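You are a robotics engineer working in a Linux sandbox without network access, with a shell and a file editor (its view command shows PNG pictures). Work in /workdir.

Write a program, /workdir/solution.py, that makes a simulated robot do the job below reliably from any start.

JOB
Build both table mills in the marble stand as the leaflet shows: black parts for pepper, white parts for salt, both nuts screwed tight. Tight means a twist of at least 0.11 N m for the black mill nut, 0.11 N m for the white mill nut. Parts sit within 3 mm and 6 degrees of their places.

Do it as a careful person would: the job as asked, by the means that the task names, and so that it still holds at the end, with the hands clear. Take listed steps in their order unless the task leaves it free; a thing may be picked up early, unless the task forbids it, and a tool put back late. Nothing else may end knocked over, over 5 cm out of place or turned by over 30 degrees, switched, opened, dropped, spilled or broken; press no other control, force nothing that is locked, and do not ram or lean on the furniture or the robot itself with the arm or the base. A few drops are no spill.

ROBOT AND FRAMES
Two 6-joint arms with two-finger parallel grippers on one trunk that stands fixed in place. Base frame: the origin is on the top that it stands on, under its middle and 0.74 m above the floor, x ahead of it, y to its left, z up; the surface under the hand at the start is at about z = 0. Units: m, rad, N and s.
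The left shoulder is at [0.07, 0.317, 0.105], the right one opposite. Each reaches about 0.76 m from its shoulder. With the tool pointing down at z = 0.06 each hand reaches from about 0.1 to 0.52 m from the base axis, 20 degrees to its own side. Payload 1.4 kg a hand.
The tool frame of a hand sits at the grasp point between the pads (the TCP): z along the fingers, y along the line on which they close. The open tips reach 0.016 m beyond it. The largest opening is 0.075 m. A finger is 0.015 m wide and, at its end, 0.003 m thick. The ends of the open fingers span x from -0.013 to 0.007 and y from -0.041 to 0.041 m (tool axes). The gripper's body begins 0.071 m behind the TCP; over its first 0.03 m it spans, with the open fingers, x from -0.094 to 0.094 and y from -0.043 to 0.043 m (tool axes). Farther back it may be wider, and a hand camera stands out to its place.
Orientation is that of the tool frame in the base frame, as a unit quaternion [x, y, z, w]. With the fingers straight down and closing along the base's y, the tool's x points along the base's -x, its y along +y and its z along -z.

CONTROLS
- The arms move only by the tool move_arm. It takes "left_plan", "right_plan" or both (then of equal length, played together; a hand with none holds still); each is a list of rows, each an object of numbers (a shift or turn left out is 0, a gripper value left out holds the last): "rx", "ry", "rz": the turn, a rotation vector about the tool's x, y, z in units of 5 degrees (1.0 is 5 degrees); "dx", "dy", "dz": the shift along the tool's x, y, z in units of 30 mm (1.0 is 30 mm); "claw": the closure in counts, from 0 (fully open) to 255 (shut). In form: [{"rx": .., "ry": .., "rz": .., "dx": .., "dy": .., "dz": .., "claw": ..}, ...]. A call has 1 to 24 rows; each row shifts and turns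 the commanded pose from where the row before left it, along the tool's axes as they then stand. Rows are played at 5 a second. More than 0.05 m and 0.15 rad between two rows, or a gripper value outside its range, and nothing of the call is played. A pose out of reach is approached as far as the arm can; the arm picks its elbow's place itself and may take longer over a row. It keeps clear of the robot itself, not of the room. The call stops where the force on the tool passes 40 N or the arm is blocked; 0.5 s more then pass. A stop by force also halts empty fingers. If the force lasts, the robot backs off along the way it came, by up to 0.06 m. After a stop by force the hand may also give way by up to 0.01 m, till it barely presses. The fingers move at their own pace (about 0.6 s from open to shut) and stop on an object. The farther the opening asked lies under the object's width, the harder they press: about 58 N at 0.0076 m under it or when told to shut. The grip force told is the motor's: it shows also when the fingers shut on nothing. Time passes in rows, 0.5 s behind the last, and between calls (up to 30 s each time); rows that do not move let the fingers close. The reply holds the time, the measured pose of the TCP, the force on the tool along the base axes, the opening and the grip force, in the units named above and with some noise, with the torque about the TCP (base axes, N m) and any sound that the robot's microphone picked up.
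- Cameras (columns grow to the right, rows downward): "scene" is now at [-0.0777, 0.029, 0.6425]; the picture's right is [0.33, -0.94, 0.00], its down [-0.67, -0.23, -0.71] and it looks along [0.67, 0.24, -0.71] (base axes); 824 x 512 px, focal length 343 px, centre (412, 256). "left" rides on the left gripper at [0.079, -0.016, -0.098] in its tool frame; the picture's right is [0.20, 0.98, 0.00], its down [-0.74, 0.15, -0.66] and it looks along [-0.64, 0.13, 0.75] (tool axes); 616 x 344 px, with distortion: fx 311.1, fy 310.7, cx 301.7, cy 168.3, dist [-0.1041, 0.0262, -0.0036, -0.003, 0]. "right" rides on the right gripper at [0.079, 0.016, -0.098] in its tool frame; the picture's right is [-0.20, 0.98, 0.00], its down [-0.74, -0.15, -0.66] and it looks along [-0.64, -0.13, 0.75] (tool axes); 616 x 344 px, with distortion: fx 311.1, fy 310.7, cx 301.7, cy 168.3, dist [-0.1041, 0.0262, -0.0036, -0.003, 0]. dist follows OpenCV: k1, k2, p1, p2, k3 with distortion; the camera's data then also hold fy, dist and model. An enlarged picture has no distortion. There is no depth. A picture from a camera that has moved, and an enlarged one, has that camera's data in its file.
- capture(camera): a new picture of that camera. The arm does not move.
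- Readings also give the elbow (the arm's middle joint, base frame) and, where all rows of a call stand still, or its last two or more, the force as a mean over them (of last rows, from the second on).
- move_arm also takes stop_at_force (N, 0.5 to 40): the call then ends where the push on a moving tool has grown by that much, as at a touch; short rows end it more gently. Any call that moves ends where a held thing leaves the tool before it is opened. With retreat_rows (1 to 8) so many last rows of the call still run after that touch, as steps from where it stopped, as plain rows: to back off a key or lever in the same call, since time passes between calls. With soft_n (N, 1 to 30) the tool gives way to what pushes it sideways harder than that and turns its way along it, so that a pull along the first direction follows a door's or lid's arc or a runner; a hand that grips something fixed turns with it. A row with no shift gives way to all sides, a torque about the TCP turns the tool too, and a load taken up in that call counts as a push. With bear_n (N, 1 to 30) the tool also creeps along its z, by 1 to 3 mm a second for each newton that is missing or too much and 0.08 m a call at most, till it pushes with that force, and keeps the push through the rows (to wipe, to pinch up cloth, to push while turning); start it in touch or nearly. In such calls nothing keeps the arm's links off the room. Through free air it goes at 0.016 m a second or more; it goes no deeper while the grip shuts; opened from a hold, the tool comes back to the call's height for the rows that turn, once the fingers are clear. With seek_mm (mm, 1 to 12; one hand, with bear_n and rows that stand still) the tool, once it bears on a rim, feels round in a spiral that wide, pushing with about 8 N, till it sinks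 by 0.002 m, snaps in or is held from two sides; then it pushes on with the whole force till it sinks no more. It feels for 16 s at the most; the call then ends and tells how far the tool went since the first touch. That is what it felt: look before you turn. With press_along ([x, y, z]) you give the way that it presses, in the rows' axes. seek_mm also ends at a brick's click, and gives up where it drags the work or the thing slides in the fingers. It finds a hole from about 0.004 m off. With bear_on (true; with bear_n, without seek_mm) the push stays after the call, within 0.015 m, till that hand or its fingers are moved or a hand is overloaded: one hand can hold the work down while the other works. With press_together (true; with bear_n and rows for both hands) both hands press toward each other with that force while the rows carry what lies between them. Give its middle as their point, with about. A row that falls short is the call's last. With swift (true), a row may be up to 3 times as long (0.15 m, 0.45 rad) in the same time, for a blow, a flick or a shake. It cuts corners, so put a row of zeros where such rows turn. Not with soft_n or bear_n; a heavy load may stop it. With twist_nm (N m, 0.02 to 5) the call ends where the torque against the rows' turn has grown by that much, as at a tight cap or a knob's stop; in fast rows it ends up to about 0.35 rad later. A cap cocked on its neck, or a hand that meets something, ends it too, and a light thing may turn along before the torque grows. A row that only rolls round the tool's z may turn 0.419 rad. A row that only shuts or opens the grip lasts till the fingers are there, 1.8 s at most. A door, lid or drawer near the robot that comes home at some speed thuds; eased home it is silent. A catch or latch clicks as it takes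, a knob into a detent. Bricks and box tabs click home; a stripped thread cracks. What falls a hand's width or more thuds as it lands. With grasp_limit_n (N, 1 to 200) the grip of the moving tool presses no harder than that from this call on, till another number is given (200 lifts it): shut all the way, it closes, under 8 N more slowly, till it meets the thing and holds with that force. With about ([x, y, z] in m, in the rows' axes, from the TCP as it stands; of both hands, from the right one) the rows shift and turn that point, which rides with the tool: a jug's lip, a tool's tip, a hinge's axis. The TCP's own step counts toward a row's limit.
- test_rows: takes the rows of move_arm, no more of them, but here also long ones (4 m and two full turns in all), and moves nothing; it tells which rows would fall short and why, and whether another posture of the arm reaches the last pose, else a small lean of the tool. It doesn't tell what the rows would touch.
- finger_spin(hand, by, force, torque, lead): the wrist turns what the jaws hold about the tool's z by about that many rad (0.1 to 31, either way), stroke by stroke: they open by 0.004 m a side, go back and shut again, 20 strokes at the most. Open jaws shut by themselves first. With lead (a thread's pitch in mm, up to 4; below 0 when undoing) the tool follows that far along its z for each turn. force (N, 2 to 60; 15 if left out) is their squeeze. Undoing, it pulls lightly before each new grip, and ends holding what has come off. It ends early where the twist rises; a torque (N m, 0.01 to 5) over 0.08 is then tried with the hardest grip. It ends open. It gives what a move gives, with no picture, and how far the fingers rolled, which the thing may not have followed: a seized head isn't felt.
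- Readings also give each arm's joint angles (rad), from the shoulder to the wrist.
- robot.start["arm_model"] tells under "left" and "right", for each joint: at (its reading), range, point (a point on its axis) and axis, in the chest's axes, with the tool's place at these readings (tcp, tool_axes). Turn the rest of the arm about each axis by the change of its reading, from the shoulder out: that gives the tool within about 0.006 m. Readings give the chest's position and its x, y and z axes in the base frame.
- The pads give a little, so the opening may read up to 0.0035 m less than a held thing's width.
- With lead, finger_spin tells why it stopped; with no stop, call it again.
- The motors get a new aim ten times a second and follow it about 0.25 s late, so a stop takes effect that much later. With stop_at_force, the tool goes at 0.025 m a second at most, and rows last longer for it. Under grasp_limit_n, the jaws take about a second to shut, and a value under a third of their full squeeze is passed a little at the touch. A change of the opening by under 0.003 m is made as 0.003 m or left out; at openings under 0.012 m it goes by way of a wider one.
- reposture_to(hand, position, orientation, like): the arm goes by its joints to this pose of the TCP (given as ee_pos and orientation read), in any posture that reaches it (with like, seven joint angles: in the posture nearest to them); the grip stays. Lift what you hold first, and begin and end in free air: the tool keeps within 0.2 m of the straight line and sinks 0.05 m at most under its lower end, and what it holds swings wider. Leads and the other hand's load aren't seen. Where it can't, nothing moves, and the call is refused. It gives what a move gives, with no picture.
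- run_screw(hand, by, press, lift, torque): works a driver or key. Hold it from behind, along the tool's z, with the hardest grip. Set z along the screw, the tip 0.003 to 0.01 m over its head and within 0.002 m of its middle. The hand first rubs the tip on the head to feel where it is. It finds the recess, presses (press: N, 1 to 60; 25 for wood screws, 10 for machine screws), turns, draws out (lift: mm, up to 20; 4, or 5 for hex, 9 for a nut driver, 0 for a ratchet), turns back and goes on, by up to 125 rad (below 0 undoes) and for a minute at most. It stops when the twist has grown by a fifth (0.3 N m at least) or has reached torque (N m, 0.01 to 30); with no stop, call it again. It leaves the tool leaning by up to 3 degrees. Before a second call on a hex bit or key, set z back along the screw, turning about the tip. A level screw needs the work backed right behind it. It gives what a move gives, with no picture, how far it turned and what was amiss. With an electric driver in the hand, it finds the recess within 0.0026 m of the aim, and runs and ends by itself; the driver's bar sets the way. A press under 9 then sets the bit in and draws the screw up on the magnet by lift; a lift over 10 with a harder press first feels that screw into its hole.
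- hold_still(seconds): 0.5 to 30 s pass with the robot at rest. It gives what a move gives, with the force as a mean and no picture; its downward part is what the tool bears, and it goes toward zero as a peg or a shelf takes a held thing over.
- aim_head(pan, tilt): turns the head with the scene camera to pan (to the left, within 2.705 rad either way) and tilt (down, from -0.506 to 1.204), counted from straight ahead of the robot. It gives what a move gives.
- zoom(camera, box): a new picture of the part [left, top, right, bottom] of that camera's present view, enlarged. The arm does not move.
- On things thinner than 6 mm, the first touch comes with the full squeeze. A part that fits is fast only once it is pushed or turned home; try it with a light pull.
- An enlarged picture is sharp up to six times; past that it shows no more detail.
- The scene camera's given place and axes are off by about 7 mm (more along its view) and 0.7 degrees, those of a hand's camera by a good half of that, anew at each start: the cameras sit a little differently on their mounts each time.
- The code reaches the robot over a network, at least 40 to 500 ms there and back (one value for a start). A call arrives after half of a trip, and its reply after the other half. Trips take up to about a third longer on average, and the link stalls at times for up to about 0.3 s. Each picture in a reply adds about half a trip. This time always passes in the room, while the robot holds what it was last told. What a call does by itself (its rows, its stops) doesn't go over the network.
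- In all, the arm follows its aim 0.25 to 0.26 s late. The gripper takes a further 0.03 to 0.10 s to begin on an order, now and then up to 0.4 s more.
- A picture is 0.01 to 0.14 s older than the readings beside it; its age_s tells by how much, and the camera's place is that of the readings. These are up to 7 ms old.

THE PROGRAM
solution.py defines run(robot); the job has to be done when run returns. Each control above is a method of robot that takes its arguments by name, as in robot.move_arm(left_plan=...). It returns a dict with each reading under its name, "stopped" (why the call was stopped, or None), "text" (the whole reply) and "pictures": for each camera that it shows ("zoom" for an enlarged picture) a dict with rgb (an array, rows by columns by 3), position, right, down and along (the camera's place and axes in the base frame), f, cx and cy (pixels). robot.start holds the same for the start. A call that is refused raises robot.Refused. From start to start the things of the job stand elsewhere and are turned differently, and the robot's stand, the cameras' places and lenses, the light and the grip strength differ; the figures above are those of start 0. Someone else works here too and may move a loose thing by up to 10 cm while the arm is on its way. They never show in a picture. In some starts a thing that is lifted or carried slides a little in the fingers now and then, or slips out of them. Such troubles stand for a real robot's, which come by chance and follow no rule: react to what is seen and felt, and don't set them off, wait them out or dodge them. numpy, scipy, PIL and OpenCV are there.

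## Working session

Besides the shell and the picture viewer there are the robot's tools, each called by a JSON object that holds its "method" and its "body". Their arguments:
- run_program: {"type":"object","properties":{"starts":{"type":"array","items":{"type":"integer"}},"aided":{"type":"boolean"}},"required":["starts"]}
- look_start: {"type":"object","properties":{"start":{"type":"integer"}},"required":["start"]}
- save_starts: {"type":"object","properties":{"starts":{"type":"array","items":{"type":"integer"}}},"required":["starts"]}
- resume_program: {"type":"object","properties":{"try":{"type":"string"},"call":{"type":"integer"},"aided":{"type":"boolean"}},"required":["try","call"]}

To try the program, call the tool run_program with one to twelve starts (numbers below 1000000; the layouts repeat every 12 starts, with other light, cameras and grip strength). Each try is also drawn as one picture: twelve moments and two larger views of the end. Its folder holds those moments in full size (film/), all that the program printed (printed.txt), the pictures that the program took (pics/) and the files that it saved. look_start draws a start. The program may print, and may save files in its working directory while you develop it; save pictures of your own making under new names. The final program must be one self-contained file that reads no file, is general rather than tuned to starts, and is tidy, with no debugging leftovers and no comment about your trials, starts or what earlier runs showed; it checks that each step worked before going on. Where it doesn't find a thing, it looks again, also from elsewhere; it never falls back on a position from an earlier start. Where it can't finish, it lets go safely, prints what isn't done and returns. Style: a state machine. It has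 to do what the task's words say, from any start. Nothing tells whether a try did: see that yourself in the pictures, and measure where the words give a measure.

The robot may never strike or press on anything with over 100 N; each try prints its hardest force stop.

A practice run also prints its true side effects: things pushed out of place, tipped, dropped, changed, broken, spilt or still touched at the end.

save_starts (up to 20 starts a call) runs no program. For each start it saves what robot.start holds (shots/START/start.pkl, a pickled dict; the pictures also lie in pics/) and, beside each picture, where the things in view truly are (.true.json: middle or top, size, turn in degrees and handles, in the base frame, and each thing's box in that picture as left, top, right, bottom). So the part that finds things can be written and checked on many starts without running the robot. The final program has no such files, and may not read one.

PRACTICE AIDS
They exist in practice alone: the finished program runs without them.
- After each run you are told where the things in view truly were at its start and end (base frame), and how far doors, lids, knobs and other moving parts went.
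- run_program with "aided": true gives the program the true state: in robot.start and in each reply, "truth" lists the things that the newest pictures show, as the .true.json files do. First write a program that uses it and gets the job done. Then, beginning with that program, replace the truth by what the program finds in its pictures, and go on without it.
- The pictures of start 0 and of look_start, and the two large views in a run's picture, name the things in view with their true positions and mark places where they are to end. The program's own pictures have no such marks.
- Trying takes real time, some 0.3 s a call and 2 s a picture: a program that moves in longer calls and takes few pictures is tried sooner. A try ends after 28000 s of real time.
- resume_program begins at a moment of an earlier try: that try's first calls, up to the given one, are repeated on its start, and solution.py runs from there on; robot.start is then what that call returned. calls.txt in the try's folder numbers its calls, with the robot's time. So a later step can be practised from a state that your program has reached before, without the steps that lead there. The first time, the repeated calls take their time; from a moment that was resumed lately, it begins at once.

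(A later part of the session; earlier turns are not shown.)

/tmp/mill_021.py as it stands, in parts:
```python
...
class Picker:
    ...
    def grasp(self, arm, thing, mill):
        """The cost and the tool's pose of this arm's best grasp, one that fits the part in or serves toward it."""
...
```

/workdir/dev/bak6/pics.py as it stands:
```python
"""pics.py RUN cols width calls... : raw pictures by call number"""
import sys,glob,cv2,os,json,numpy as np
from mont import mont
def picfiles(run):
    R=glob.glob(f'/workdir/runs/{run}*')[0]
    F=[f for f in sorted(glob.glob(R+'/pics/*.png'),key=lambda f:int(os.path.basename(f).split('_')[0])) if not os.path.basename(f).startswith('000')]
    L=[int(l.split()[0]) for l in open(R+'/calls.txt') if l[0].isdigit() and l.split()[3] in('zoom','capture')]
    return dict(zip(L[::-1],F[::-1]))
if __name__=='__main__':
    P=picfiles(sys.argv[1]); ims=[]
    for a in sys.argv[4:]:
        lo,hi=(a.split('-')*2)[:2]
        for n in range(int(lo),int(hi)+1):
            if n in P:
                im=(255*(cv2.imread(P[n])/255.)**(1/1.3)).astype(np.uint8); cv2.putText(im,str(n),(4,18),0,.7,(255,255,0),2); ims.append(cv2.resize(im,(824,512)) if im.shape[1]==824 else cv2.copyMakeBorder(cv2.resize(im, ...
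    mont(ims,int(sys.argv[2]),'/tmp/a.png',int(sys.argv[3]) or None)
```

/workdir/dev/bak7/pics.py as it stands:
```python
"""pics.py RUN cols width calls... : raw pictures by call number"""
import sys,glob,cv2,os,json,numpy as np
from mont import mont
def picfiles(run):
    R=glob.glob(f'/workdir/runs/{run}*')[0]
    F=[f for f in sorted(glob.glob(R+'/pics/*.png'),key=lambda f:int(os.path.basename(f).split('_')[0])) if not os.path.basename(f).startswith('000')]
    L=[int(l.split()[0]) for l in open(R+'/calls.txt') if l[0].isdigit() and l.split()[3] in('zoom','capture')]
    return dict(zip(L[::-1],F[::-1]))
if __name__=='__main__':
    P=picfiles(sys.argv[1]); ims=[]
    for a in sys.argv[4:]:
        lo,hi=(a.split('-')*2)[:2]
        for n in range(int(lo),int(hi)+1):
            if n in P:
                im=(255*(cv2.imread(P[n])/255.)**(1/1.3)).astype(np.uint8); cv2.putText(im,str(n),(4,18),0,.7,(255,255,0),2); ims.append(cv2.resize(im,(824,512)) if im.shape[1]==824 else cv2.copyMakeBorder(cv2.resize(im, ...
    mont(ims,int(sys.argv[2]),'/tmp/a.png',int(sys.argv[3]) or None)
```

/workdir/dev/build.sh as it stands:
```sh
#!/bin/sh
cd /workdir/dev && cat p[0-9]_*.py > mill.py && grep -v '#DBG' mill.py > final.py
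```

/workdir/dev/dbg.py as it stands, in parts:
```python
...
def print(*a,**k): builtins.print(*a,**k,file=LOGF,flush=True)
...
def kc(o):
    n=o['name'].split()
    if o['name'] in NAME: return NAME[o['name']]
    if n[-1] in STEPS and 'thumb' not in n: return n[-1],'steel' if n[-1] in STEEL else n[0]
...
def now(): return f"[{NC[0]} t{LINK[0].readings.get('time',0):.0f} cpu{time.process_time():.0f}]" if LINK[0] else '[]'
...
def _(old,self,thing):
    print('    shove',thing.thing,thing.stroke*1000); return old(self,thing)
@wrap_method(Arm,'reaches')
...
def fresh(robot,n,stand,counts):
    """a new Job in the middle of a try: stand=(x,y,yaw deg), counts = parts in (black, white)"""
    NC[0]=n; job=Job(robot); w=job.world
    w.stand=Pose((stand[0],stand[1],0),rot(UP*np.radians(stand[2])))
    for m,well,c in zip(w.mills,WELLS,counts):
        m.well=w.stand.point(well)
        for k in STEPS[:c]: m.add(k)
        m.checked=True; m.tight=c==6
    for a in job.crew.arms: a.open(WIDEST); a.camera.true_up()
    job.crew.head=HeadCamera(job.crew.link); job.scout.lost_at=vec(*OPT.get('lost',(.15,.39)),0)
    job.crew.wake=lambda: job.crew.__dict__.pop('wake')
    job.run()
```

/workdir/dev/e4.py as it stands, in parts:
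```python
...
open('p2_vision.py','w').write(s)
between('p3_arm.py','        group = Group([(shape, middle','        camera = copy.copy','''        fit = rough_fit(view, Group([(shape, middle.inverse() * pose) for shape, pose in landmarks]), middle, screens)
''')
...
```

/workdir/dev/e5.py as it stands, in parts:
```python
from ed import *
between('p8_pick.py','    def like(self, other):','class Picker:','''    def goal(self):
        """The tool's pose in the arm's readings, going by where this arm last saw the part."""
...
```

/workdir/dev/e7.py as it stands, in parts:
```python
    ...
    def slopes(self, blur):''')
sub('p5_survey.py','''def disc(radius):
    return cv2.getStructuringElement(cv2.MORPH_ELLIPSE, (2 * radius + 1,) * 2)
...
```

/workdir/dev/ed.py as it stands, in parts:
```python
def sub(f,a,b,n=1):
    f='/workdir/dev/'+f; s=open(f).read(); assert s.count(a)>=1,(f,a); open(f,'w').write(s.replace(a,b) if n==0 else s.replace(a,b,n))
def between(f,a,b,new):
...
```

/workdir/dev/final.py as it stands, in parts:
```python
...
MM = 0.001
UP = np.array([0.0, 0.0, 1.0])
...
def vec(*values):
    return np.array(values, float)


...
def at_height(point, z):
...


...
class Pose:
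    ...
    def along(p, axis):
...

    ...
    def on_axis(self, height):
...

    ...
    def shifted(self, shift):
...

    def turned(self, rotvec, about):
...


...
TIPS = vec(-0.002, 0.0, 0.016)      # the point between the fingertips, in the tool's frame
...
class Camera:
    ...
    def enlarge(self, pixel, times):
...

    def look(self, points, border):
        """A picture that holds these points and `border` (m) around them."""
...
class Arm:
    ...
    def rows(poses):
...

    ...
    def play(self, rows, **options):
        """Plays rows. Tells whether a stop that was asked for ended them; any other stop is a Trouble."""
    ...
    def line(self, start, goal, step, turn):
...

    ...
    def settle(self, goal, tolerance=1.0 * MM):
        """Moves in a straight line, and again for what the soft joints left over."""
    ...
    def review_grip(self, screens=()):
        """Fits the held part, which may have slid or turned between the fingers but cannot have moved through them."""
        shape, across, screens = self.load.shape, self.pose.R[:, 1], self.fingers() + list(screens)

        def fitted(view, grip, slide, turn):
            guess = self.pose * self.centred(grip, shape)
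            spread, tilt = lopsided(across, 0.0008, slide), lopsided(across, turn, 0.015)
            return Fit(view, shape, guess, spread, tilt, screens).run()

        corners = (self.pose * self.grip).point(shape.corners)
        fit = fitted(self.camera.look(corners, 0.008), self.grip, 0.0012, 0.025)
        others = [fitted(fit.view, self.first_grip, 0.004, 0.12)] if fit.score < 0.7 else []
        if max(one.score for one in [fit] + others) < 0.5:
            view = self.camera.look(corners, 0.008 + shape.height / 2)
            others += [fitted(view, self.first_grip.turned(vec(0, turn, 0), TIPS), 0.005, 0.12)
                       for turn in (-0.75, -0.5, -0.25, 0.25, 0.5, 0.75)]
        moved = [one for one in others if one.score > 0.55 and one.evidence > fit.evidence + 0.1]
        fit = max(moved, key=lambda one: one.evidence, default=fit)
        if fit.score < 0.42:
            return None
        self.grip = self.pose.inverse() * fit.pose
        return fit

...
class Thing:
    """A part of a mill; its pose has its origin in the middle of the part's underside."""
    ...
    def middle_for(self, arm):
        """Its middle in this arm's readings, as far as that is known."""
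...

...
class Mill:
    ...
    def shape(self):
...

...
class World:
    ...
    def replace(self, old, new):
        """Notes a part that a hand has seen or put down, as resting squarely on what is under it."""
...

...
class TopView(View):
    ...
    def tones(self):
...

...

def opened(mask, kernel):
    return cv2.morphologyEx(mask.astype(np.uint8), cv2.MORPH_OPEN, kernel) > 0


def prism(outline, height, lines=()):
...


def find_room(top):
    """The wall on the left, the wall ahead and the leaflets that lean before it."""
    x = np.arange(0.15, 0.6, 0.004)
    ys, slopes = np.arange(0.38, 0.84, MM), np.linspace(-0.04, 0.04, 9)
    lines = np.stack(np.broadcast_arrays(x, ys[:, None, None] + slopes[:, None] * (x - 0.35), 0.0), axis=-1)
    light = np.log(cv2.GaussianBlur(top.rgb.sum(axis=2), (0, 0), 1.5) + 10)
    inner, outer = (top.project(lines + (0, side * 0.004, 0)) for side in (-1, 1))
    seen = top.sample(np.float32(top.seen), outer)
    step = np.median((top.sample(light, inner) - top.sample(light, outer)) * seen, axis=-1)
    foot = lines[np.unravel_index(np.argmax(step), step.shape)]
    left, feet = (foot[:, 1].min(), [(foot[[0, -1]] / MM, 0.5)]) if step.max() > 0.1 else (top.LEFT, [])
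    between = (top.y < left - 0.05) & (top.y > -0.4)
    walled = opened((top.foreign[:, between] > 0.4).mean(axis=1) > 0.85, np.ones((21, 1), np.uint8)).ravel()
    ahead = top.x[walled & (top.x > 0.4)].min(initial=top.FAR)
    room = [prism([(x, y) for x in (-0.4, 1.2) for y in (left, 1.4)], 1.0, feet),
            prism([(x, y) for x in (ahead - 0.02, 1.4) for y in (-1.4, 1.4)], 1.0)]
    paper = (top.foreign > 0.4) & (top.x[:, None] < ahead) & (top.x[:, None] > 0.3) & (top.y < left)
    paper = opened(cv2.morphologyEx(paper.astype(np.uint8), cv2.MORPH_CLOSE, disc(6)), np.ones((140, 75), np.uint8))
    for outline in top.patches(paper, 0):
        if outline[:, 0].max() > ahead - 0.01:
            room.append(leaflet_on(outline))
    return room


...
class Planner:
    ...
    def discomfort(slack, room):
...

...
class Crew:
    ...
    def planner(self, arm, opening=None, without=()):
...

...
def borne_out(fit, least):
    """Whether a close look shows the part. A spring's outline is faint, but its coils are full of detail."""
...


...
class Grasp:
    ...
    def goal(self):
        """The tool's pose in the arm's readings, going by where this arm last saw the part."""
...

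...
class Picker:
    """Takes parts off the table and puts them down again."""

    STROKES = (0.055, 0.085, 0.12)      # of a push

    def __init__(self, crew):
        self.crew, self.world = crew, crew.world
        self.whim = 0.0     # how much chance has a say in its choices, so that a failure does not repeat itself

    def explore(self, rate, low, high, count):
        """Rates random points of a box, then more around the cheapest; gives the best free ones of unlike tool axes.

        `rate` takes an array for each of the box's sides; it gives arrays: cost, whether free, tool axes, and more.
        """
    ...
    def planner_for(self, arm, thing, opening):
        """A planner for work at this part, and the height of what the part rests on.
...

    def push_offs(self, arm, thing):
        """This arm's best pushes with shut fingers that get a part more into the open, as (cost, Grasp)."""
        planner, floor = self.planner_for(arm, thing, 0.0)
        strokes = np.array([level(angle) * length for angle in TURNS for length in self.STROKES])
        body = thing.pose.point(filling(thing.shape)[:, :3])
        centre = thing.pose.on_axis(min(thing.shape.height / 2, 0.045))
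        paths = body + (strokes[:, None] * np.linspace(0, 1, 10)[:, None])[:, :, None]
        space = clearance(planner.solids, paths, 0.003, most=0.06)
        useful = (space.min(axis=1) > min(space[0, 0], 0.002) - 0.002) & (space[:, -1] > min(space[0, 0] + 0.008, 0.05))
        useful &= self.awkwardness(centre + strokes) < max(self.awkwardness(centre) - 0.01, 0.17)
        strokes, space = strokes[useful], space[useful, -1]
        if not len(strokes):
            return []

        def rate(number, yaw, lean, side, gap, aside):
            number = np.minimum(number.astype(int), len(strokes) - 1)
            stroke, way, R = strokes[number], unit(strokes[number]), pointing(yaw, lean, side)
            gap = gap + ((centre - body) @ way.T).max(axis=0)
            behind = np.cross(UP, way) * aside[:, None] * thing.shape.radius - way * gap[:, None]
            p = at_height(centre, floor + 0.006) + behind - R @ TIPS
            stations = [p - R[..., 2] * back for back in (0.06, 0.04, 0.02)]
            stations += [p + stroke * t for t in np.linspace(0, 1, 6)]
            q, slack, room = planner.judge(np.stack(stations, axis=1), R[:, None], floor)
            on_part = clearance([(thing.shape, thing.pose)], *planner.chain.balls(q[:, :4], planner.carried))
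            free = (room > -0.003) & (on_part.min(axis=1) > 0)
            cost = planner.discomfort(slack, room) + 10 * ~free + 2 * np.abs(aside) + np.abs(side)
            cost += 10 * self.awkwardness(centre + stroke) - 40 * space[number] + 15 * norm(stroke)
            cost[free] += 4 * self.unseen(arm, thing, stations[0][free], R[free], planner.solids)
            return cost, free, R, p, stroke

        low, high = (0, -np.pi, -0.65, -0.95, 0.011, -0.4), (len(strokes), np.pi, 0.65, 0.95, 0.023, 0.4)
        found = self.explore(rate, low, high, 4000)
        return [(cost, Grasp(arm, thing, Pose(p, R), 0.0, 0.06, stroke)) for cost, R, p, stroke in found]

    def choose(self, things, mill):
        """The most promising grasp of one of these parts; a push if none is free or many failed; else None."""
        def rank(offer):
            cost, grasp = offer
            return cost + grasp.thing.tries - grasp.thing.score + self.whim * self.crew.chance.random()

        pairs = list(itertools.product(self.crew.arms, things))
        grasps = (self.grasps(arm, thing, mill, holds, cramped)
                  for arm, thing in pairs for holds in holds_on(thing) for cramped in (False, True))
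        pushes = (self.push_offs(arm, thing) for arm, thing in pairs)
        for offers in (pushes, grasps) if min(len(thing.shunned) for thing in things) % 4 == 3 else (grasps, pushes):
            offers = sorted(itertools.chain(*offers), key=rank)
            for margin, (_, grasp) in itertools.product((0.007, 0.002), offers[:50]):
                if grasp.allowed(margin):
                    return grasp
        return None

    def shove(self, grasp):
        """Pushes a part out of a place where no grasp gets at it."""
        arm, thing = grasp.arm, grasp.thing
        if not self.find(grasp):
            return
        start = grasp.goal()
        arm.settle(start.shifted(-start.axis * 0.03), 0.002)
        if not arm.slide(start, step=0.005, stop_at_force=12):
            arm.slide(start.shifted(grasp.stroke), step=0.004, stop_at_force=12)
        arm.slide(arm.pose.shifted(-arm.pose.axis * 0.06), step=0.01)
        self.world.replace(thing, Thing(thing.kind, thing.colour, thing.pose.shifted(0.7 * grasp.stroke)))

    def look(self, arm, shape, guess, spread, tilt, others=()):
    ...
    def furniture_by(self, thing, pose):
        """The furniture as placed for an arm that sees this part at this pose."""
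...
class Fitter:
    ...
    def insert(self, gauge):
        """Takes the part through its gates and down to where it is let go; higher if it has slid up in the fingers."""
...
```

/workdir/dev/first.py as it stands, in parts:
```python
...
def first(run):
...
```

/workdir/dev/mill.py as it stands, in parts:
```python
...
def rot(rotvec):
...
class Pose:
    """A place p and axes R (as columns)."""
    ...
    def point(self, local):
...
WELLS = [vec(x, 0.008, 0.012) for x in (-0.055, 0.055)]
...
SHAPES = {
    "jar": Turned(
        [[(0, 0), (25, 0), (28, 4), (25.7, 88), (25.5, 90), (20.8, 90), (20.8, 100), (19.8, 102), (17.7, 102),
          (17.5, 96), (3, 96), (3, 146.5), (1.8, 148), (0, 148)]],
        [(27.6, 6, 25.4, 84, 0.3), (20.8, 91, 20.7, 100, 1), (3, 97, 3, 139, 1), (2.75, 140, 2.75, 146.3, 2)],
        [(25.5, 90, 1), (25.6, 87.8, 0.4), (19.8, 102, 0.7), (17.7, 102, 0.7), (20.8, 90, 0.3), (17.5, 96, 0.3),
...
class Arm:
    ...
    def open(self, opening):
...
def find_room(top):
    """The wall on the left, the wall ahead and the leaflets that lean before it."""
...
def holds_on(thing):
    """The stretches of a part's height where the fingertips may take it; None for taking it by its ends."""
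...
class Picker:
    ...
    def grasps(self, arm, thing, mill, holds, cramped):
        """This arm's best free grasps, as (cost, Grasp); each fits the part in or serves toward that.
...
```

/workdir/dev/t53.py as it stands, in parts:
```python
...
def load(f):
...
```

View /tmp/a1.png

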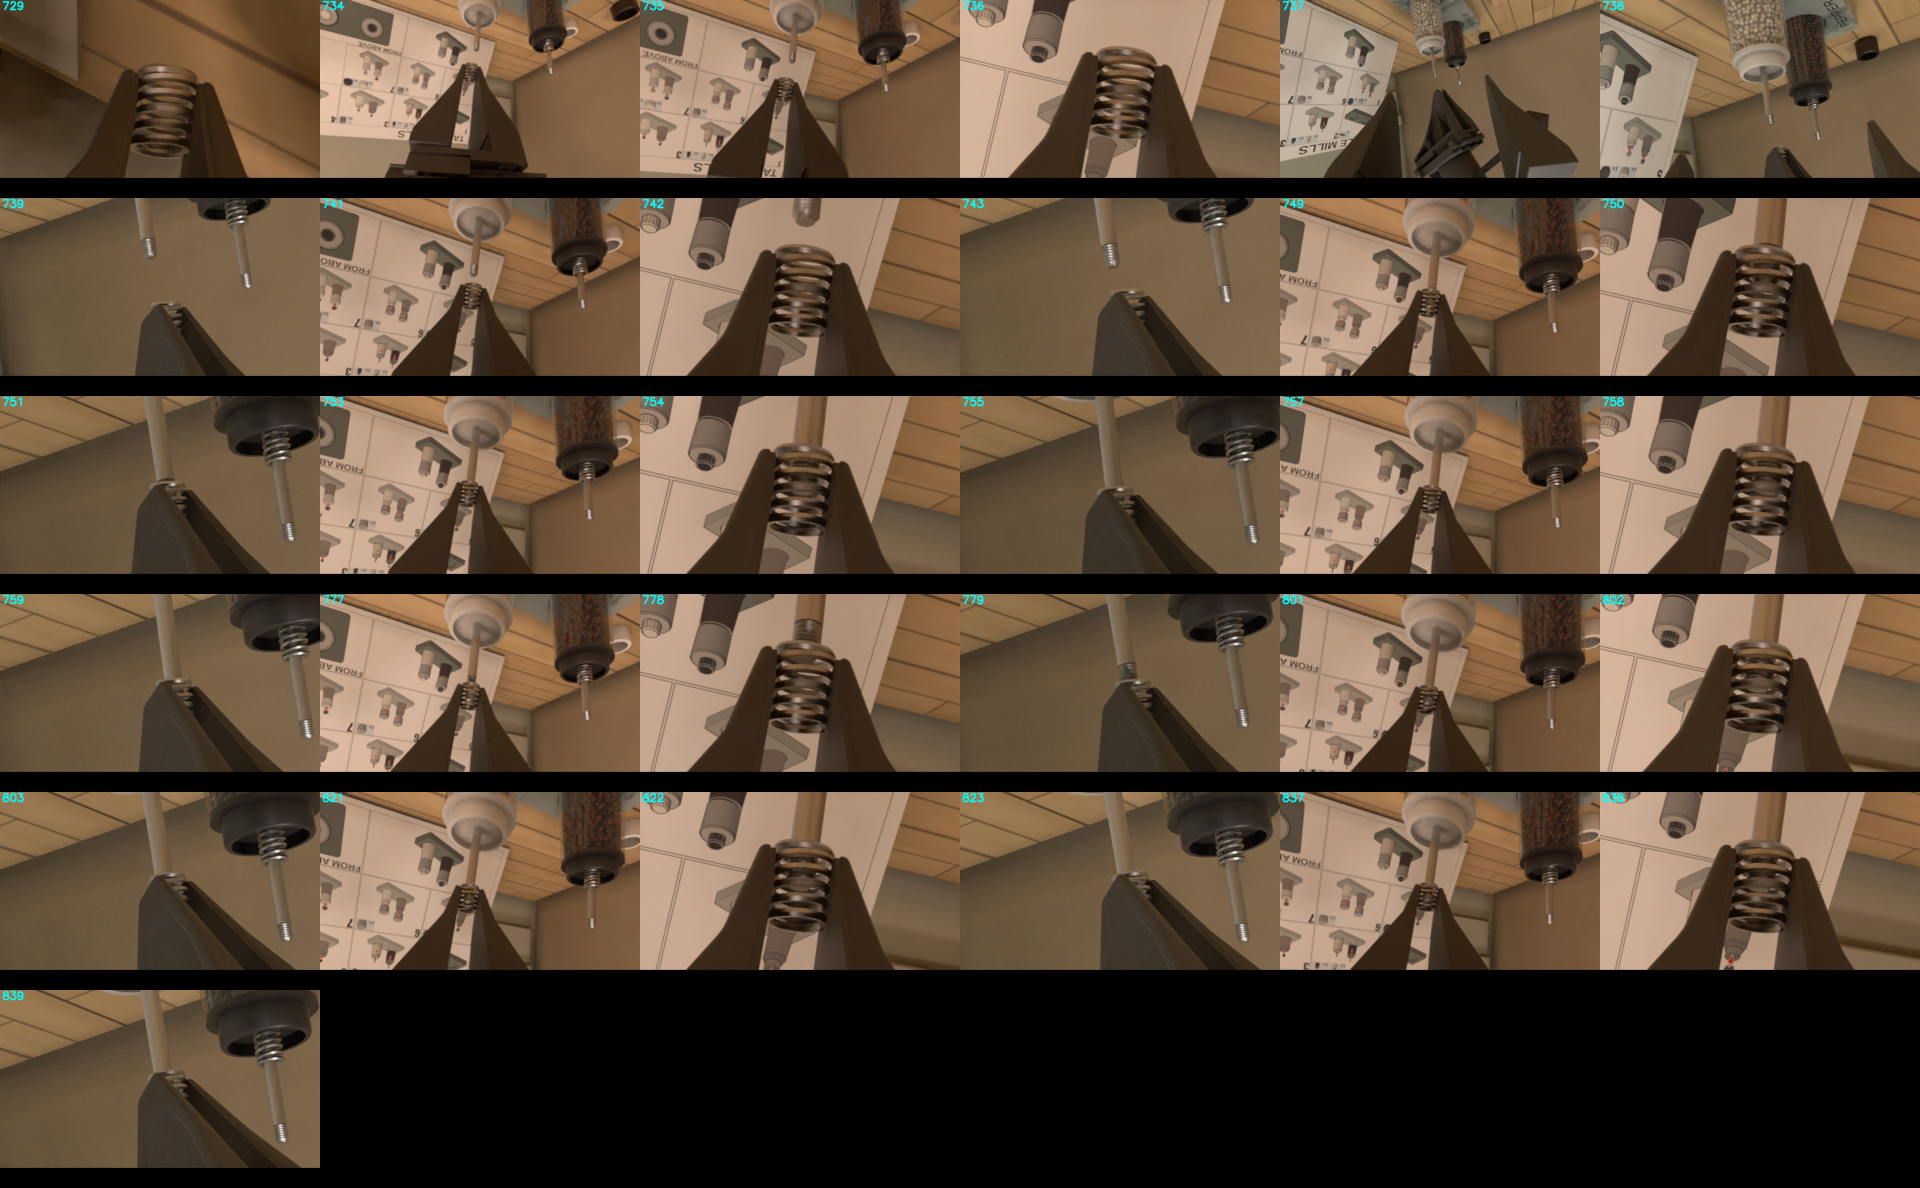

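```bash
cd /workdir/dev; mkdir -p bak13; cp p[0-9]_*.py final.py bak13/; cat > e150.py <<'E'
from ed import sub, between
sub('p5_survey.py','''    """The wall on the left, the wall ahead and the leaflets that lean before it."""''',
'''    """The wall on the left and the gap between it and the table, the wall ahead and the leaflets before that."""''')
sub('p5_survey.py','''    room = [prism([(x, y) for x in (-0.4, 1.2) for y in (left, 1.4)], 1.0, feet),
''','''    room = [prism([(x, y) for x in (-0.4, 1.2) for y in (left + WALL_GAP, 1.4)], 1.0, feet),
            prism([(x, y) for x in (-0.4, 1.2) for y in (left, left + WALL_GAP)], -MM),
''')
sub('p5_survey.py','''def opened(mask, kernel):''','''WALL_GAP = 0.015        # at the least, between the table's left edge and the wall


def opened(mask, kernel):''')
between('p8_pick.py','''    def push_offs(self, arm, thing):''','''        planner, floor = self.planner_for(arm, thing, 0.0)''','''    def push_offs(self, arm, thing, atop):
        """This arm's best strokes with shut fingers that get a part more into the open, as (cost, Grasp).

        The fingertips push from behind the part; or, `atop`, they bear on it beyond its middle and draw it along.
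        """
''')
sub('p8_pick.py','''        if not len(strokes):
            return []
''','''        if not len(strokes) or (atop and thing.kind == "jar" and thing.upright):
            return []
''')
between('p8_pick.py','''            gap = gap + ((centre - body) @ way.T).max(axis=0)''','''            stations = [p - R[..., 2] * back''','''            if atop:
                sunk = self.SINK - np.abs(R[:, 2, :2]) @ vec(0.006, 0.003)
                tips = centre + UP * (thing.rest_height - sunk)[:, None] - way * gap[:, None] * thing.shape.radius
                doubt = 1.6 - 2 * gap + (np.abs(way @ thing.pose.axis) if thing.lying else 1.0)
            else:
                gap = gap + ((centre - body) @ way.T).max(axis=0)
                tips, doubt = at_height(centre, floor + 0.006) - way * gap[:, None], 0.0
            p = tips + np.cross(UP, way) * aside[:, None] * thing.shape.radius - R @ TIPS
''')
sub('p8_pick.py','''(on_part.min(axis=1) > 0)
            cost = planner.discomfort(slack, room) + 10 * ~free + 2 * np.abs(aside) + np.abs(side)''','''(on_part.min(axis=1) > -2 * self.SINK * atop)
            cost = planner.discomfort(slack, room) + 10 * ~free + 2 * np.abs(aside) + np.abs(side) + doubt''')
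sub('p8_pick.py','''        low, high = (0, -np.pi, -0.65, -0.95, 0.011, -0.4), (len(strokes), np.pi, 0.65, 0.95, 0.023, 0.4)
''','''        least, most, wide = (0.0, 0.5, 0.0) if atop else (0.011, 0.023, 0.4)
        low, high = (0, -np.pi, -0.65, -0.95, least, -wide), (len(strokes), np.pi, 0.65, 0.95, most, wide)
''')
sub('p8_pick.py','''    STROKES = (0.055, 0.085, 0.12)      # of a push
''','''    STROKES = (0.055, 0.085, 0.12)      # of a push
    SINK = 0.004                        # how far under a part's top the fingertips are sent to bear on it
''')
sub('p8_pick.py','''(self.push_offs(arm, thing) for arm, thing in pairs)''','''(self.push_offs(arm, thing, atop) for arm, thing in pairs for atop in (False, True))''')
between('p8_pick.py','''        start = grasp.goal()
        arm.settle''','''        arm.slide(arm.pose.shifted(-arm.pose.axis * 0.06), step=0.01)
        self.world.replace(thing, Thing(''','''        for back in (0.035, 0.018):
            start, pose = grasp.goal(), thing.sightings[arm]
            arm.settle(start.shifted(-start.axis * back), 0.002)
            fit = self.look(arm, thing.shape, pose, 0.004, 0.02, self.furniture_by(thing, pose))
            if borne_out(fit, 0.5) and fit.share > 0.4:
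                thing.sightings[arm] = pose.shifted(fit.pose.on_axis(thing.shape.height / 2) - thing.middle_for(arm))
        start = grasp.goal()
        way = arm.line(arm.pose, start, 0.005, 0.1) + arm.line(start, start.shifted(grasp.stroke), 0.004, 0.1)
        arm.play(arm.rows(way), stop_at_force=20)
''')
sub('p3_arm.py','''            others += [fitted(view, self.first_grip.turned(vec(0, turn, 0), TIPS), 0.005, 0.12)
                       for turn in (-0.75, -0.5, -0.25, 0.25, 0.5, 0.75)]
''','''            grips = [self.first_grip.turned(vec(0, turn, 0), TIPS) for turn in (-0.75, -0.5, -0.25, 0.25, 0.5, 0.75)]
            grips += [self.first_grip.shifted(-UP @ self.pose.R * slide)
                      for slide in (0.008, 0.016, 0.024) if slide < shape.height / 2]
            others += [fitted(view, grip, 0.005, 0.12) for grip in grips]
''')
E
cat ed.py; python e150.py; sh build.sh; sed -n '/def push_offs/,/def look/p' p8_pick.py; sed -n '/^class Fit:/,/^class /p' p2_vision.py | head -150
```

```text
def sub(f,a,b,n=1):
    f='/workdir/dev/'+f; s=open(f).read(); assert s.count(a)>=1,(f,a); open(f,'w').write(s.replace(a,b) if n==0 else s.replace(a,b,n))
def between(f,a,b,new):
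    f='/workdir/dev/'+f; s=open(f).read(); i=s.index(a); j=s.index(b,i) if b else len(s); open(f,'w').write(s[:i]+new+s[j:])
    def push_offs(self, arm, thing, atop):
        """This arm's best strokes with shut fingers that get a part more into the open, as (cost, Grasp).

        The fingertips push from behind the part; or, `atop`, they bear on it beyond its middle and draw it along.
        """
        planner, floor = self.planner_for(arm, thing, 0.0)
        strokes = np.array([level(angle) * length for angle in TURNS for length in self.STROKES])
        body = thing.pose.point(filling(thing.shape)[:, :3])
        centre = thing.pose.on_axis(min(thing.shape.height / 2, 0.045))
        paths = body + (strokes[:, None] * np.linspace(0, 1, 10)[:, None])[:, :, None]
        space = clearance(planner.solids, paths, 0.003, most=0.06)
        useful = (space.min(axis=1) > min(space[0, 0], 0.002) - 0.002) & (space[:, -1] > min(space[0, 0] + 0.008, 0.05))
        useful &= self.awkwardness(centre + strokes) < max(self.awkwardness(centre) - 0.01, 0.17)
        strokes, space = strokes[useful], space[useful, -1]
        if not len(strokes) or (atop and thing.kind == "jar" and thing.upright):
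            return []

        def rate(number, yaw, lean, side, gap, aside):
            number = np.minimum(number.astype(int), len(strokes) - 1)
            stroke, way, R = strokes[number], unit(strokes[number]), pointing(yaw, lean, side)
            if atop:
                sunk = self.SINK - np.abs(R[:, 2, :2]) @ vec(0.006, 0.003)
                tips = centre + UP * (thing.rest_height - sunk)[:, None] - way * gap[:, None] * thing.shape.radius
                doubt = 1.6 - 2 * gap + (np.abs(way @ thing.pose.axis) if thing.lying else 1.0)
            else:
                gap = gap + ((centre - body) @ way.T).max(axis=0)
                tips, doubt = at_height(centre, floor + 0.006) - way * gap[:, None], 0.0
            p = tips + np.cross(UP, way) * aside[:, None] * thing.shape.radius - R @ TIPS
            stations = [p - R[..., 2] * back for back in (0.06, 0.04, 0.02)]
            stations += [p + stroke * t for t in np.linspace(0, 1, 6)]
            q, slack, room = planner.judge(np.stack(stations, axis=1), R[:, None], floor)
            on_part = clearance([(thing.shape, thing.pose)], *planner.chain.balls(q[:, :4], planner.carried))
            free = (room > -0.003) & (on_part.min(axis=1) > -2 * self.SINK * atop)
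            cost = planner.discomfort(slack, room) + 10 * ~free + 2 * np.abs(aside) + np.abs(side) + doubt
            cost += 10 * self.awkwardness(centre + stroke) - 40 * space[number] + 15 * norm(stroke)
            cost[free] += 4 * self.unseen(arm, thing, stations[0][free], R[free], planner.solids)
            return cost, free, R, p, stroke

        least, most, wide = (0.0, 0.5, 0.0) if atop else (0.011, 0.023, 0.4)
        low, high = (0, -np.pi, -0.65, -0.95, least, -wide), (len(strokes), np.pi, 0.65, 0.95, most, wide)
        found = self.explore(rate, low, high, 4000)
        return [(cost, Grasp(arm, thing, Pose(p, R), 0.0, 0.06, stroke)) for cost, R, p, stroke in found]

    def choose(self, things, mill):
        """The most promising grasp of one of these parts; a push if none is free or many failed; else None."""
        def rank(offer):
            cost, grasp = offer
            return cost + grasp.thing.tries - grasp.thing.score + self.whim * self.crew.chance.random()

        pairs = list(itertools.product(self.crew.arms, things))
        grasps = (self.grasps(arm, thing, mill, holds, cramped)
                  for arm, thing in pairs for holds in holds_on(thing) for cramped in (False, True))
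        pushes = (self.push_offs(arm, thing, atop) for arm, thing in pairs for atop in (False, True))
        for offers in (pushes, grasps) if min(len(thing.shunned) for thing in things) % 4 == 3 else (grasps, pushes):
            offers = sorted(itertools.chain(*offers), key=rank)
            for margin, (_, grasp) in itertools.product((0.007, 0.002), offers[:50]):
                if grasp.allowed(margin):
                    return grasp
        return None

    def shove(self, grasp):
        """Pushes a part out of a place where no grasp gets at it."""
        arm, thing = grasp.arm, grasp.thing
        if not self.find(grasp):
            return
        for back in (0.035, 0.018):
            start, pose = grasp.goal(), thing.sightings[arm]
            arm.settle(start.shifted(-start.axis * back), 0.002)
            fit = self.look(arm, thing.shape, pose, 0.004, 0.02, self.furniture_by(thing, pose))
            if borne_out(fit, 0.5) and fit.share > 0.4:
                thing.sightings[arm] = pose.shifted(fit.pose.on_axis(thing.shape.height / 2) - thing.middle_for(arm))
        start = grasp.goal()
        way = arm.line(arm.pose, start, 0.005, 0.1) + arm.line(start, start.shifted(grasp.stroke), 0.004, 0.1)
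        arm.play(arm.rows(way), stop_at_force=20)
        arm.slide(arm.pose.shifted(-arm.pose.axis * 0.06), step=0.01)
        self.world.replace(thing, Thing(thing.kind, thing.colour, thing.pose.shifted(0.7 * grasp.stroke)))

    def look(self, arm, shape, guess, spread, tilt, others=()):
class Fit:
    """Lays a shape's edges onto those of a picture, starting from a guessed pose.

    `spread` (m) and `tilt` (rad) tell how far off the guess may be: each is one size, one for each
    base axis, or an ellipsoid. `screens` are (shape, pose) pairs that may stand in front. `span`
    limits the edges that count to these heights of the shape. It tilts about its middle, or about
    the height `pivot`.
    """

    SLACKS = (5, 4, 3, 2.2, 1.6, 1.2, 1.0, 1.0)

    def __init__(self, view, shape, guess, spread, tilt=0.05, screens=(), span=None, pivot=None):
        self.view, self.shape, self.guess, self.span = view, shape, guess, span
        outline = shape.edges(guess, view.eye, shape.radius / 3)[0]
        outline = np.vstack([outline, guess.point(shape.corners[::3] * (1.05, 1.05, 1.0))])
        self.screens = [(solid, place) for solid, place in screens if solid.hides(place, outline, view.eye).any()]
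        height = np.mean(span) if span else max(shape.height, 0) / 2
        self.pivot_height = height if pivot is None else pivot
        self.pivot, middle = guess.on_axis(self.pivot_height), guess.on_axis(height)
        self.pose, self.score, self.share, self.whole_weight = guess, 0.0, 0.0, 1.0
        self.scale = view.f / max(view.depth(middle), 0.02)
        self.spacing = np.clip(shape.radius * self.scale / 14, 2, 6) / self.scale
        spread, tilt = (size if np.ndim(size) == 2 else np.eye(3) * size for size in (spread, tilt))
        self.prior = np.linalg.inv(block_diag(spread @ spread, tilt @ tilt))
        sight = unit(middle - view.eye)
        self.deeper = sight / np.sqrt(sight @ self.prior[:3, :3] @ sight)
        to_pixels = self.scale * (view.axes[:2] - np.outer((view.project(middle) - view.centre) / view.f, view.axes[2]))
        self.scatter = to_pixels @ spread @ spread @ to_pixels.T

    def edges(self, pose):
        points, tangents, weights = self.shape.edges(pose, self.view.eye, self.spacing)
        keep = np.ones(len(points), bool)
        if self.span:
            heights = pose.local(points)[:, 2]
            keep &= (heights >= self.span[0]) & (heights <= self.span[1])
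        self.whole_weight = weights[keep].clip(0).sum()
        for shape, place in self.screens:
            keep &= ~shape.hides(place, points, self.view.eye)
        return points[keep], tangents[keep], weights[keep]

    def in_picture(self, points, tangents):
        pixels = self.view.project(points)
        run = unit(self.view.project(points + tangents * 1e-4) - pixels)
        return pixels, run[:, ::-1] * (1, -1)

    def votes(self, guess):
        """A grid of shifts (px) of a guess, and how well the picture bears out each."""
        points, tangents, weights = self.edges(guess)
        reach = int(np.clip(1.25 * np.sqrt(self.scatter.diagonal().max()), 2, 130))
        pixels, normals = self.in_picture(points, tangents)
        bins = np.round(bearing(normals) / np.pi * View.BINS).astype(int) % View.BINS
        maps = [np.pad(m, 2 * reach + 1, constant_values=0.12) for m in self.view.edge_maps()]
        total = np.zeros((2 * reach + 1,) * 2, np.float32)
        near = self.view.holds(pixels, -2 * reach + 2)
        for (x, y), k, weight in zip(np.round(pixels[near] / 2).astype(int) + reach + 1, bins[near], weights[near]):
            total += np.float32(weight) * maps[k][y:y + 2 * reach + 1, x:x + 2 * reach + 1]
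        shifts = 2.0 * np.stack(np.meshgrid(*[np.arange(-reach, reach + 1)] * 2), axis=-1)
        return shifts, total / max(weights[near].clip(0).sum(), 1e-6)

    def starts(self, guess, count):
        """The likeliest shifts of a guess across the line of sight."""
        shifts, votes = self.votes(guess)
        total = votes - 0.006 * np.sum(shifts @ np.linalg.inv(self.scatter) * shifts, axis=-1)
        rows, columns = np.nonzero(total == ndimage.maximum_filter(total, 5))
        best = np.argsort(-total[rows, columns])[:count]
        return [guess.shifted(shifts[rows[i], columns[i]] @ self.view.axes[:2] / self.scale) for i in best]

    def error(self, pose):
        return np.r_[pose.on_axis(self.pivot_height) - self.pivot, rotvec_of(pose.R @ self.guess.R.T)]

    def refine(self, pose):
        """Draws the edges, round by round, to the picture's edges within a shrinking slack (px)."""
        for round_number, slack in enumerate(self.SLACKS):
            if round_number % 3 == 0:
                points, tangents, weights = self.edges(pose)
                local, runs = pose.local(points), tangents @ pose.R
            points = pose.point(local)
            pixels, normals = self.in_picture(points, runs @ pose.R.T)
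            offsets = np.linspace(-2.5, 2.5, 21) * slack
            worth, strength = self.view.edge_profiles(pixels, normals, offsets, 1.6 if slack > 2 else 1.1)
            crest = (strength / (ndimage.maximum_filter1d(strength, int(8 / slack) * 2 + 1, axis=1) + 1e-6)) ** 6
            belief = worth * crest * np.exp(-0.5 * (offsets / slack) ** 2)
            mass = belief.sum(axis=1) + 1e-9
            misses = belief @ offsets / mass
            trust = belief.max(axis=1)
            trust = weights.clip(0) * self.view.holds(pixels) * trust / (trust + 0.15) / (6 * (slack ** 2 + 0.5))
            pivot = pose.on_axis(self.pivot_height)
            pull = (self.view.f * normals @ self.view.axes[:2]
                    - np.sum(normals * (pixels - self.view.centre), axis=1)[:, None] * self.view.axes[2])
            pull /= self.view.depth(points)[:, None]
            J = np.c_[pull, np.cross(points - pivot, pull)]
            step = np.linalg.solve(J.T @ (J * trust[:, None]) + self.prior,
                                   1.3 * J.T @ (trust * misses) - self.prior @ self.error(pose))
            pose = pose.turned(step[3:], pivot).shifted(step[:3])
        return pose

    def rate(self, pose):
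        """The share of the edges that the picture bears out, and the share that is in view."""
        points, tangents, weights = self.edges(pose)
        pixels, normals = self.in_picture(points, tangents)
        shown = self.view.holds(pixels)
        weight = weights[shown].clip(0).sum()
        if np.sum(weights[shown] > 0) < 8:
            return 0.0, 0.0
        worth, strength = self.view.edge_profiles(pixels, normals, np.arange(-4.0, 5.0), 1.1)
        worth = worth[:, 3:6].max(axis=1) * (strength[:, 3:6].max(axis=1) / (strength.max(axis=1) + 1e-6)) ** 2
        return max(worth[shown] @ weights[shown] / weight, 0.0), weight / self.whole_weight

    @property
    def evidence(self):
        """The score, raised for a shape that explains much: for choosing among shapes."""
        explained = self.score * self.share * self.whole_weight * self.spacing
        return self.score * min(1.0, 0.4 + self.share) + 0.06 * np.log(explained / 0.1 + 1e-3)

    def detail(self):
        """The picture's fine detail, pixel by pixel, inside the shape's outline."""
        return np.r_[self.view.detail()[self.view.cover(self.shape, self.pose, 2) > 0], 0.0]

    def skin(self):
        """Points of the shape's upper part that the picture shows."""
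        low, high, radius = self.shape.face
        points = self.pose.point([p for z in np.linspace(low, high, 5) for p in circle(0, 0, z, radius)[::2]])
        for shape, place in self.screens:
            points = points[~shape.hides(place, points, self.view.eye)]
        return points if len(points) else self.pose.p[None]

    def paleness(self):
        """How bright the shape is in blue, against what lies around it."""
        around = self.pose.on_axis(self.shape.height / 4) + circle(0, 0, 0, self.shape.radius + 0.025)
        own, other = (self.view.sample(self.view.rgb, self.view.project(points))[:, 2]
                      for points in (self.skin(), around))
        return np.percentile(own, 70) / (np.percentile(other, 60) + 1)

    def run(self, tries=3):
        """Searches and refines; with no tries, only refines the guess."""
        points = self.edges(self.guess)[0]
        if len(points) < 8:
            return self
        growth = np.ptp(self.view.project(points + self.deeper) - self.view.project(points), axis=0).max()
        guesses = [self.guess.shifted(k * self.deeper) for k in ((0, -1.3, 1.3) if growth > 8 else (0,))]
        best = -np.inf
        for start in [start for guess in guesses for start in self.starts(guess, tries)] or [self.guess]:
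            pose = self.refine(start)
            score, share = self.rate(pose)
            error = self.error(pose)
            merit = score * share ** 0.3 - 0.004 * error @ self.prior @ error
            if merit > best:
                best, self.pose, self.score, self.share = merit, pose, score, share
        return self
```

```bash
cd /workdir/dev; cat > t76.py <<'E'
"""offers for parts against the left wall / plate / leaflet"""
import pickle,numpy as np,mill,time,sys,glob
from mill import *
from first import first
np.set_printoptions(precision=3,suppress=True,linewidth=170)
h,top=first('049_start117'); room=find_room(top)
j=pickle.load(open(sorted(glob.glob('/workdir/runs/048_start114/snap/*.pkl'))[-1],'rb')); w=j.world
w.room=room; w.clutter=[]; w.loose=[]; w.board=None
w.stand=Pose((.33,.273,0),rot(UP*np.radians(-87)))
for m,well in zip(w.mills,WELLS): m.well=w.stand.point(well)
arm=j.crew.left
X,Y=vec(1,0,0),vec(0,1,0)
cases=[('ring',(.254,.583),X),('ring',(.12,.583),X),('ring',(.5,.583),X),('nut',(.3,.587),X),('ring',(.254,.57),X),('ring',(.254,.56),X),('ring',(.254,.55),X),('ring',(.254,.54),X),('ring',(.3,.575),UP),('nut',(.3,.575),UP),('crown',(.3,.573),X),('jar',(.3,.572),X),
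 ('ring',(.113,.3),Y),('ring',(.113,.26),Y),('nut',(.109,.32),Y),('ring',(.465,.15),Y),('nut',(.468,.25),Y),('cone',(.3,.57),X)]
for kind,(x,y),a in cases:
    S=SHAPES[kind]; t0=time.time()
    t=Thing(kind,'black',Pose.along(vec(x,y,S.radius if a[2]==0 else S.height/2)-a*S.height/2,a)); w.loose=[t]
    G=[(c,g,h,cr) for h in holds_on(t) for cr in (0,1) for c,g in j.picker.grasps(arm,t,w.mills[1],h,bool(cr))]
    print(kind,x,y,a,'grasps',len(G),G and round(min(g[0] for g in G),2))
    for atop in (False,True):
        P=j.picker.push_offs(arm,t,atop)
        for c,g in P[:1]: print('   ',atop,len(P),round(c,2),'tip',(g.pose.point(TIPS)-t.middle),'z',g.pose.R[:,2],'x',g.pose.R[:,0],g.stroke[:2],round(time.time()-t0,1))
E
python t76.py
```

```text
ring 0.254 0.583 [1. 0. 0.] grasps 0 []
    False 27 4.05 tip [ 0.033  0.005 -0.011] z [-0.053  0.755 -0.653] x [-0.949 -0.242 -0.202] [-0.054 -0.01 ] 1.3
    True 30 2.97 tip [0.    0.006 0.017] z [ 0.162  0.733 -0.661] x [-0.908 -0.151 -0.39 ] [-0.    -0.085] 1.7
ring 0.12 0.583 [1. 0. 0.] grasps 0 []
    False 27 3.95 tip [ 0.032  0.002 -0.011] z [-0.06   0.481 -0.875] x [-0.831  0.462  0.311] [-0.054 -0.01 ] 1.4
    True 30 3.72 tip [0.    0.005 0.016] z [-0.257  0.579 -0.774] x [-0.962 -0.073  0.264] [-0.    -0.085] 2.0
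ring 0.5 0.583 [1. 0. 0.] grasps 0 []
    False 5 5.0 tip [ 0.028  0.003 -0.011] z [ 0.068  0.639 -0.766] x [-0.997  0.066 -0.033] [-0.054 -0.01 ] 0.9
    True 30 3.92 tip [0.    0.005 0.018] z [ 0.42   0.584 -0.694] x [-0.851 -0.012 -0.524] [-0.    -0.085] 1.3
nut 0.3 0.587 [1. 0. 0.] grasps 0 []
    False 30 4.85 tip [ 0.021  0.003 -0.007] z [-0.092  0.735 -0.672] x [-0.982 -0.177 -0.059] [-0.08  -0.029] 1.2
    True 30 2.96 tip [0.    0.001 0.014] z [-0.377  0.575 -0.727] x [-0.818  0.162  0.552] [-0.    -0.085] 1.7
ring 0.254 0.57 [1. 0. 0.] grasps 0 []
    False 30 1.77 tip [-0.023  0.015 -0.011] z [ 0.599  0.432 -0.674] x [-0.794  0.431 -0.429] [ 0.065 -0.055] 1.2
    True 30 0.59 tip [0.    0.007 0.017] z [-0.297  0.574 -0.763] x [-0.708  0.404  0.58 ] [-0.    -0.055] 1.7
ring 0.254 0.56 [1. 0. 0.] grasps 14 5.17
    False 30 1.22 tip [-0.03   0.022 -0.011] z [ 0.58   0.402 -0.708] x [-0.806  0.407 -0.429] [ 0.065 -0.055] 1.3
    True 30 0.26 tip [0.    0.008 0.015] z [ 0.074  0.504 -0.861] x [-0.996 -0.014 -0.094] [-0.    -0.055] 1.7
ring 0.254 0.55 [1. 0. 0.] grasps 29 3.63
    False 30 0.4 tip [-0.031  0.011 -0.011] z [ 0.443  0.554 -0.705] x [-0.844 -0.008 -0.536] [ 0.052 -0.019] 1.1
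    True 30 0.1 tip [0.    0.008 0.014] z [ 0.022  0.365 -0.931] x [-0.993  0.114  0.021] [-0.    -0.055] 1.6
ring 0.254 0.54 [1. 0. 0.] grasps 30 2.87
    False 30 -0.37 tip [-0.028  0.019 -0.011] z [ 0.406  0.462 -0.789] x [-0.85  -0.128 -0.512] [ 0.048 -0.028] 1.2
    True 30 0.05 tip [0.    0.007 0.016] z [-0.307  0.351 -0.885] x [-0.587  0.662  0.466] [-0.    -0.055] 1.6
ring 0.3 0.575 [0. 0. 1.] grasps 26 3.26
    False 30 2.27 tip [ 0.029  0.013 -0.006] z [-0.341  0.527 -0.778] x [-0.917 -0.003  0.4  ] [-0.048 -0.027] 0.9
    True 30 1.77 tip [-0.001  0.006  0.011] z [-0.144  0.436 -0.888] x [-0.792  0.488  0.368] [ 0.015 -0.084] 1.4
nut 0.3 0.575 [0. 0. 1.] grasps 30 3.06
    False 30 1.86 tip [ 0.021  0.009 -0.003] z [-0.317  0.49  -0.812] x [-0.875  0.18   0.45 ] [-0.048 -0.027] 0.9
    True 30 1.5 tip [-0.002  0.005  0.008] z [-0.358  0.52  -0.775] x [-0.906  0.007  0.423] [ 0.029 -0.08 ] 1.4
crown 0.3 0.573 [1. 0. 0.] grasps 0 []
    False 30 3.07 tip [ 0.042  0.003 -0.021] z [-0.226  0.481 -0.847] x [-0.731  0.491  0.474] [-0.054 -0.01 ] 1.1
    True 30 1.95 tip [-0.001  0.006  0.027] z [-0.262  0.605 -0.752] x [-0.717  0.4    0.571] [ 0.015 -0.084] 1.6
jar 0.3 0.572 [1. 0. 0.] grasps 8 5.01
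    False 10 3.78 tip [ 0.085  0.016 -0.022] z [-0.203  0.608 -0.768] x [-0.969 -0.011  0.248] [-0.054 -0.01 ] 1.5
    True 30 2.15 tip [-0.03   0.008  0.028] z [-0.09   0.653 -0.752] x [-0.628  0.549  0.551] [ 0.015 -0.084] 2.0
ring 0.113 0.3 [0. 1. 0.] grasps 0 []
    False 12 4.28 tip [-0.008  0.032 -0.011] z [-0.581 -0.097 -0.808] x [-0.42  -0.815  0.4  ] [ 0.029 -0.08 ] 1.4
ring 0.113 0.26 [0. 1. 0.] grasps 1 11.36
    False 1 6.02 tip [-0.008 -0.026 -0.011] z [-0.447  0.133 -0.885] x [ 0.438  0.895 -0.086] [0.06  0.104] 1.4
    True 1 7.22 tip [-0.003  0.002  0.015] z [-0.253  0.201 -0.946] x [-0.928  0.226  0.296] [ 0.048 -0.028] 1.6
nut 0.109 0.32 [0. 1. 0.] grasps 0 []
    False 13 4.46 tip [-0.005  0.026 -0.007] z [-0.518 -0.336 -0.787] x [-0.288 -0.798  0.53 ] [ 0.041 -0.113] 1.3
    True 5 5.98 tip [-0.002  0.001  0.012] z [-0.435 -0.235 -0.869] x [-0.467 -0.766  0.441] [ 0.065 -0.055] 1.5
ring 0.465 0.15 [0. 1. 0.] grasps 48 4.3
    False 30 0.99 tip [ 0.015 -0.027 -0.011] z [ 0.367  0.364 -0.856] x [0.511 0.69  0.512] [-0.027  0.048] 1.3
    True 30 1.02 tip [0.007 0.004 0.016] z [ 0.457  0.075 -0.886] x [-0.877 -0.126 -0.463] [-0.104 -0.06 ] 1.8
nut 0.468 0.25 [0. 1. 0.] grasps 30 4.38
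    False 30 1.28 tip [ 0.01  -0.027 -0.007] z [ 0.211  0.49  -0.846] x [-0.363 -0.764 -0.534] [-0.029  0.08 ] 1.3
    True 30 1.29 tip [ 0.004 -0.005  0.013] z [ 0.103 -0.592 -0.799] x [-0.229  0.768 -0.598] [-0.035  0.042] 1.8
cone 0.3 0.57 [1. 0. 0.] grasps 5 7.98
    False 30 1.22 tip [ 0.02   0.007 -0.006] z [-0.329  0.5   -0.801] x [-0.549  0.589  0.593] [-0.052 -0.019] 1.1
    True 30 -0.08 tip [0.    0.006 0.011] z [-0.136  0.513 -0.847] x [-0.775  0.478  0.414] [-0.    -0.055] 1.6
```

```bash
cd /workdir/dev; python - <<'E'
from ed import sub
sub('dbg.py',"""    job.crew.wake=lambda""","""    if OPT.get('first'):
        import first; job.scout.first_tones=first.first(OPT['first'])[1].tones()
    job.crew.wake=lambda""")
sub('dbg.py',"""    print('    shove',thing.thing,thing.stroke*1000); return old(self,thing)""","""    t=thing.thing; tr=lambda: [(np.array(o['centre'])*1000,o['tilt'],o['yaw']) for o in T.get('last') or [] if kc(o)==t.label]
    print('    shove',t,thing.stroke*1000,'tip',(thing.pose.point(TIPS)-t.middle)*1000)
    try: return old(self,thing)
    finally:
        a=tr(); thing.arm.camera.enlarge(thing.arm.camera.whole.size/2,1); print('    shoved',NC[0],a,'->',tr())""")
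E
cat > ../solution.py <<'E'
import sys; sys.path.insert(0,'/workdir/dev')
import mill, dbg, traceback
dbg.OPT.update(pkl=True,snap=True,cap=353+420,first='049_start117',until='cone',lost=(.25,.55))
def run(robot):
    try: dbg.fresh(robot,353,(.33,.273,-87),(2,2))
    except Exception as e: dbg.print(traceback.format_exc()); print(repr(e))
    finally: dbg.print(dbg.now(),'END')
E
cat g.sh
```

```text
#!/bin/sh
# g.sh RUN from to [cols]: compact log between call numbers
awk -v a=$2 -v b=$3 '{n=$1; if($1=="stop"||$1=="look"||$1=="grip"||$1=="stroke"||$1=="recog"||$1=="!"||$1=="search"||$1=="peck")n=$2; gsub(/\[/,"",n); if(n+0>0)c=n+0; if(c>=a&&c<=b)print}' /workdir/runs/$1*/log.txt | sed 's/  */ /g; s/\[ /[/g; s/ \]/]/g; s/the force on the tool chan/F/' | cut -c1-${4:-150}
```

{"method": "resume_program", "body": {"try": "049_start117", "call": 353, "aided": true}}

```text
start 117: the program ran to its end; ended at 633 s after 390 calls; force stops 0; side effects: none; picture: runs/050_start117/film.png
truly, at the start (base frame, m): marble mill stand middle [0.33, 0.273, 0.013], turned -87.0 degrees; peppercorn jar middle [0.365, 0.026, 0.074], turned -91.0 degrees; mill spring middle [0.532, 0.458, 0.008], turned 140.0 degrees; steel mill crown middle [0.494, -0.123, 0.025], turned -122.0 degrees; rock salt jar middle [0.219, 0.049, 0.074], turned -175.0 degrees; mill spring middle [0.391, 0.133, 0.008], turned 48.0 degrees; white grinding cone middle [0.223, 0.119, 0.01], turned 154.0 degrees; steel mill crown middle [0.11, -0.091, 0.025], turned 122.0 degrees; black mill nut middle [0.287, 0.121, 0.009], turned 44.0 degrees; white mill nut middle [0.116, 0.209, 0.009], turned -85.0 degrees; funnel bridge middle [0.35, -0.265, 0.018], turned 0.0 degrees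; red crossbar middle [0.35, -0.35, 0.021], turned 0.0 degrees; bar rest middle [0.35, -0.305, 0.007], turned 0.0 degrees; black thumb nut middle [0.415, -0.48, 0.009], turned -180.0 degrees; leaflet middle [0.577, 0.147, 0.133], turned -89.0 degrees; mill parts board middle [0.195, 0.285, 0.01], turned -90.0 degrees
truly, at the end (base frame, m): marble mill stand middle [0.33, 0.273, 0.013], turned -87.0 degrees; peppercorn jar middle [0.337, 0.328, 0.086], turned -44.0 degrees; black grinding ring middle [0.337, 0.327, 0.12], turned 168.0 degrees; black grinding cone middle [0.237, 0.445, 0.01], turned -155.0 degrees; steel mill crown middle [0.494, -0.123, 0.025], turned -122.0 degrees; rock salt jar middle [0.34, 0.217, 0.086], turned -138.0 degrees; white grinding ring middle [0.34, 0.217, 0.12], turned -68.0 degrees; white grinding cone middle [0.223, 0.119, 0.01], turned 154.0 degrees; steel mill crown middle [0.11, -0.091, 0.025], turned 122.0 degrees; black mill nut middle [0.287, 0.121, 0.009], turned 44.0 degrees; white mill nut middle [0.116, 0.209, 0.009], turned -85.0 degrees
RuntimeError('until')
```

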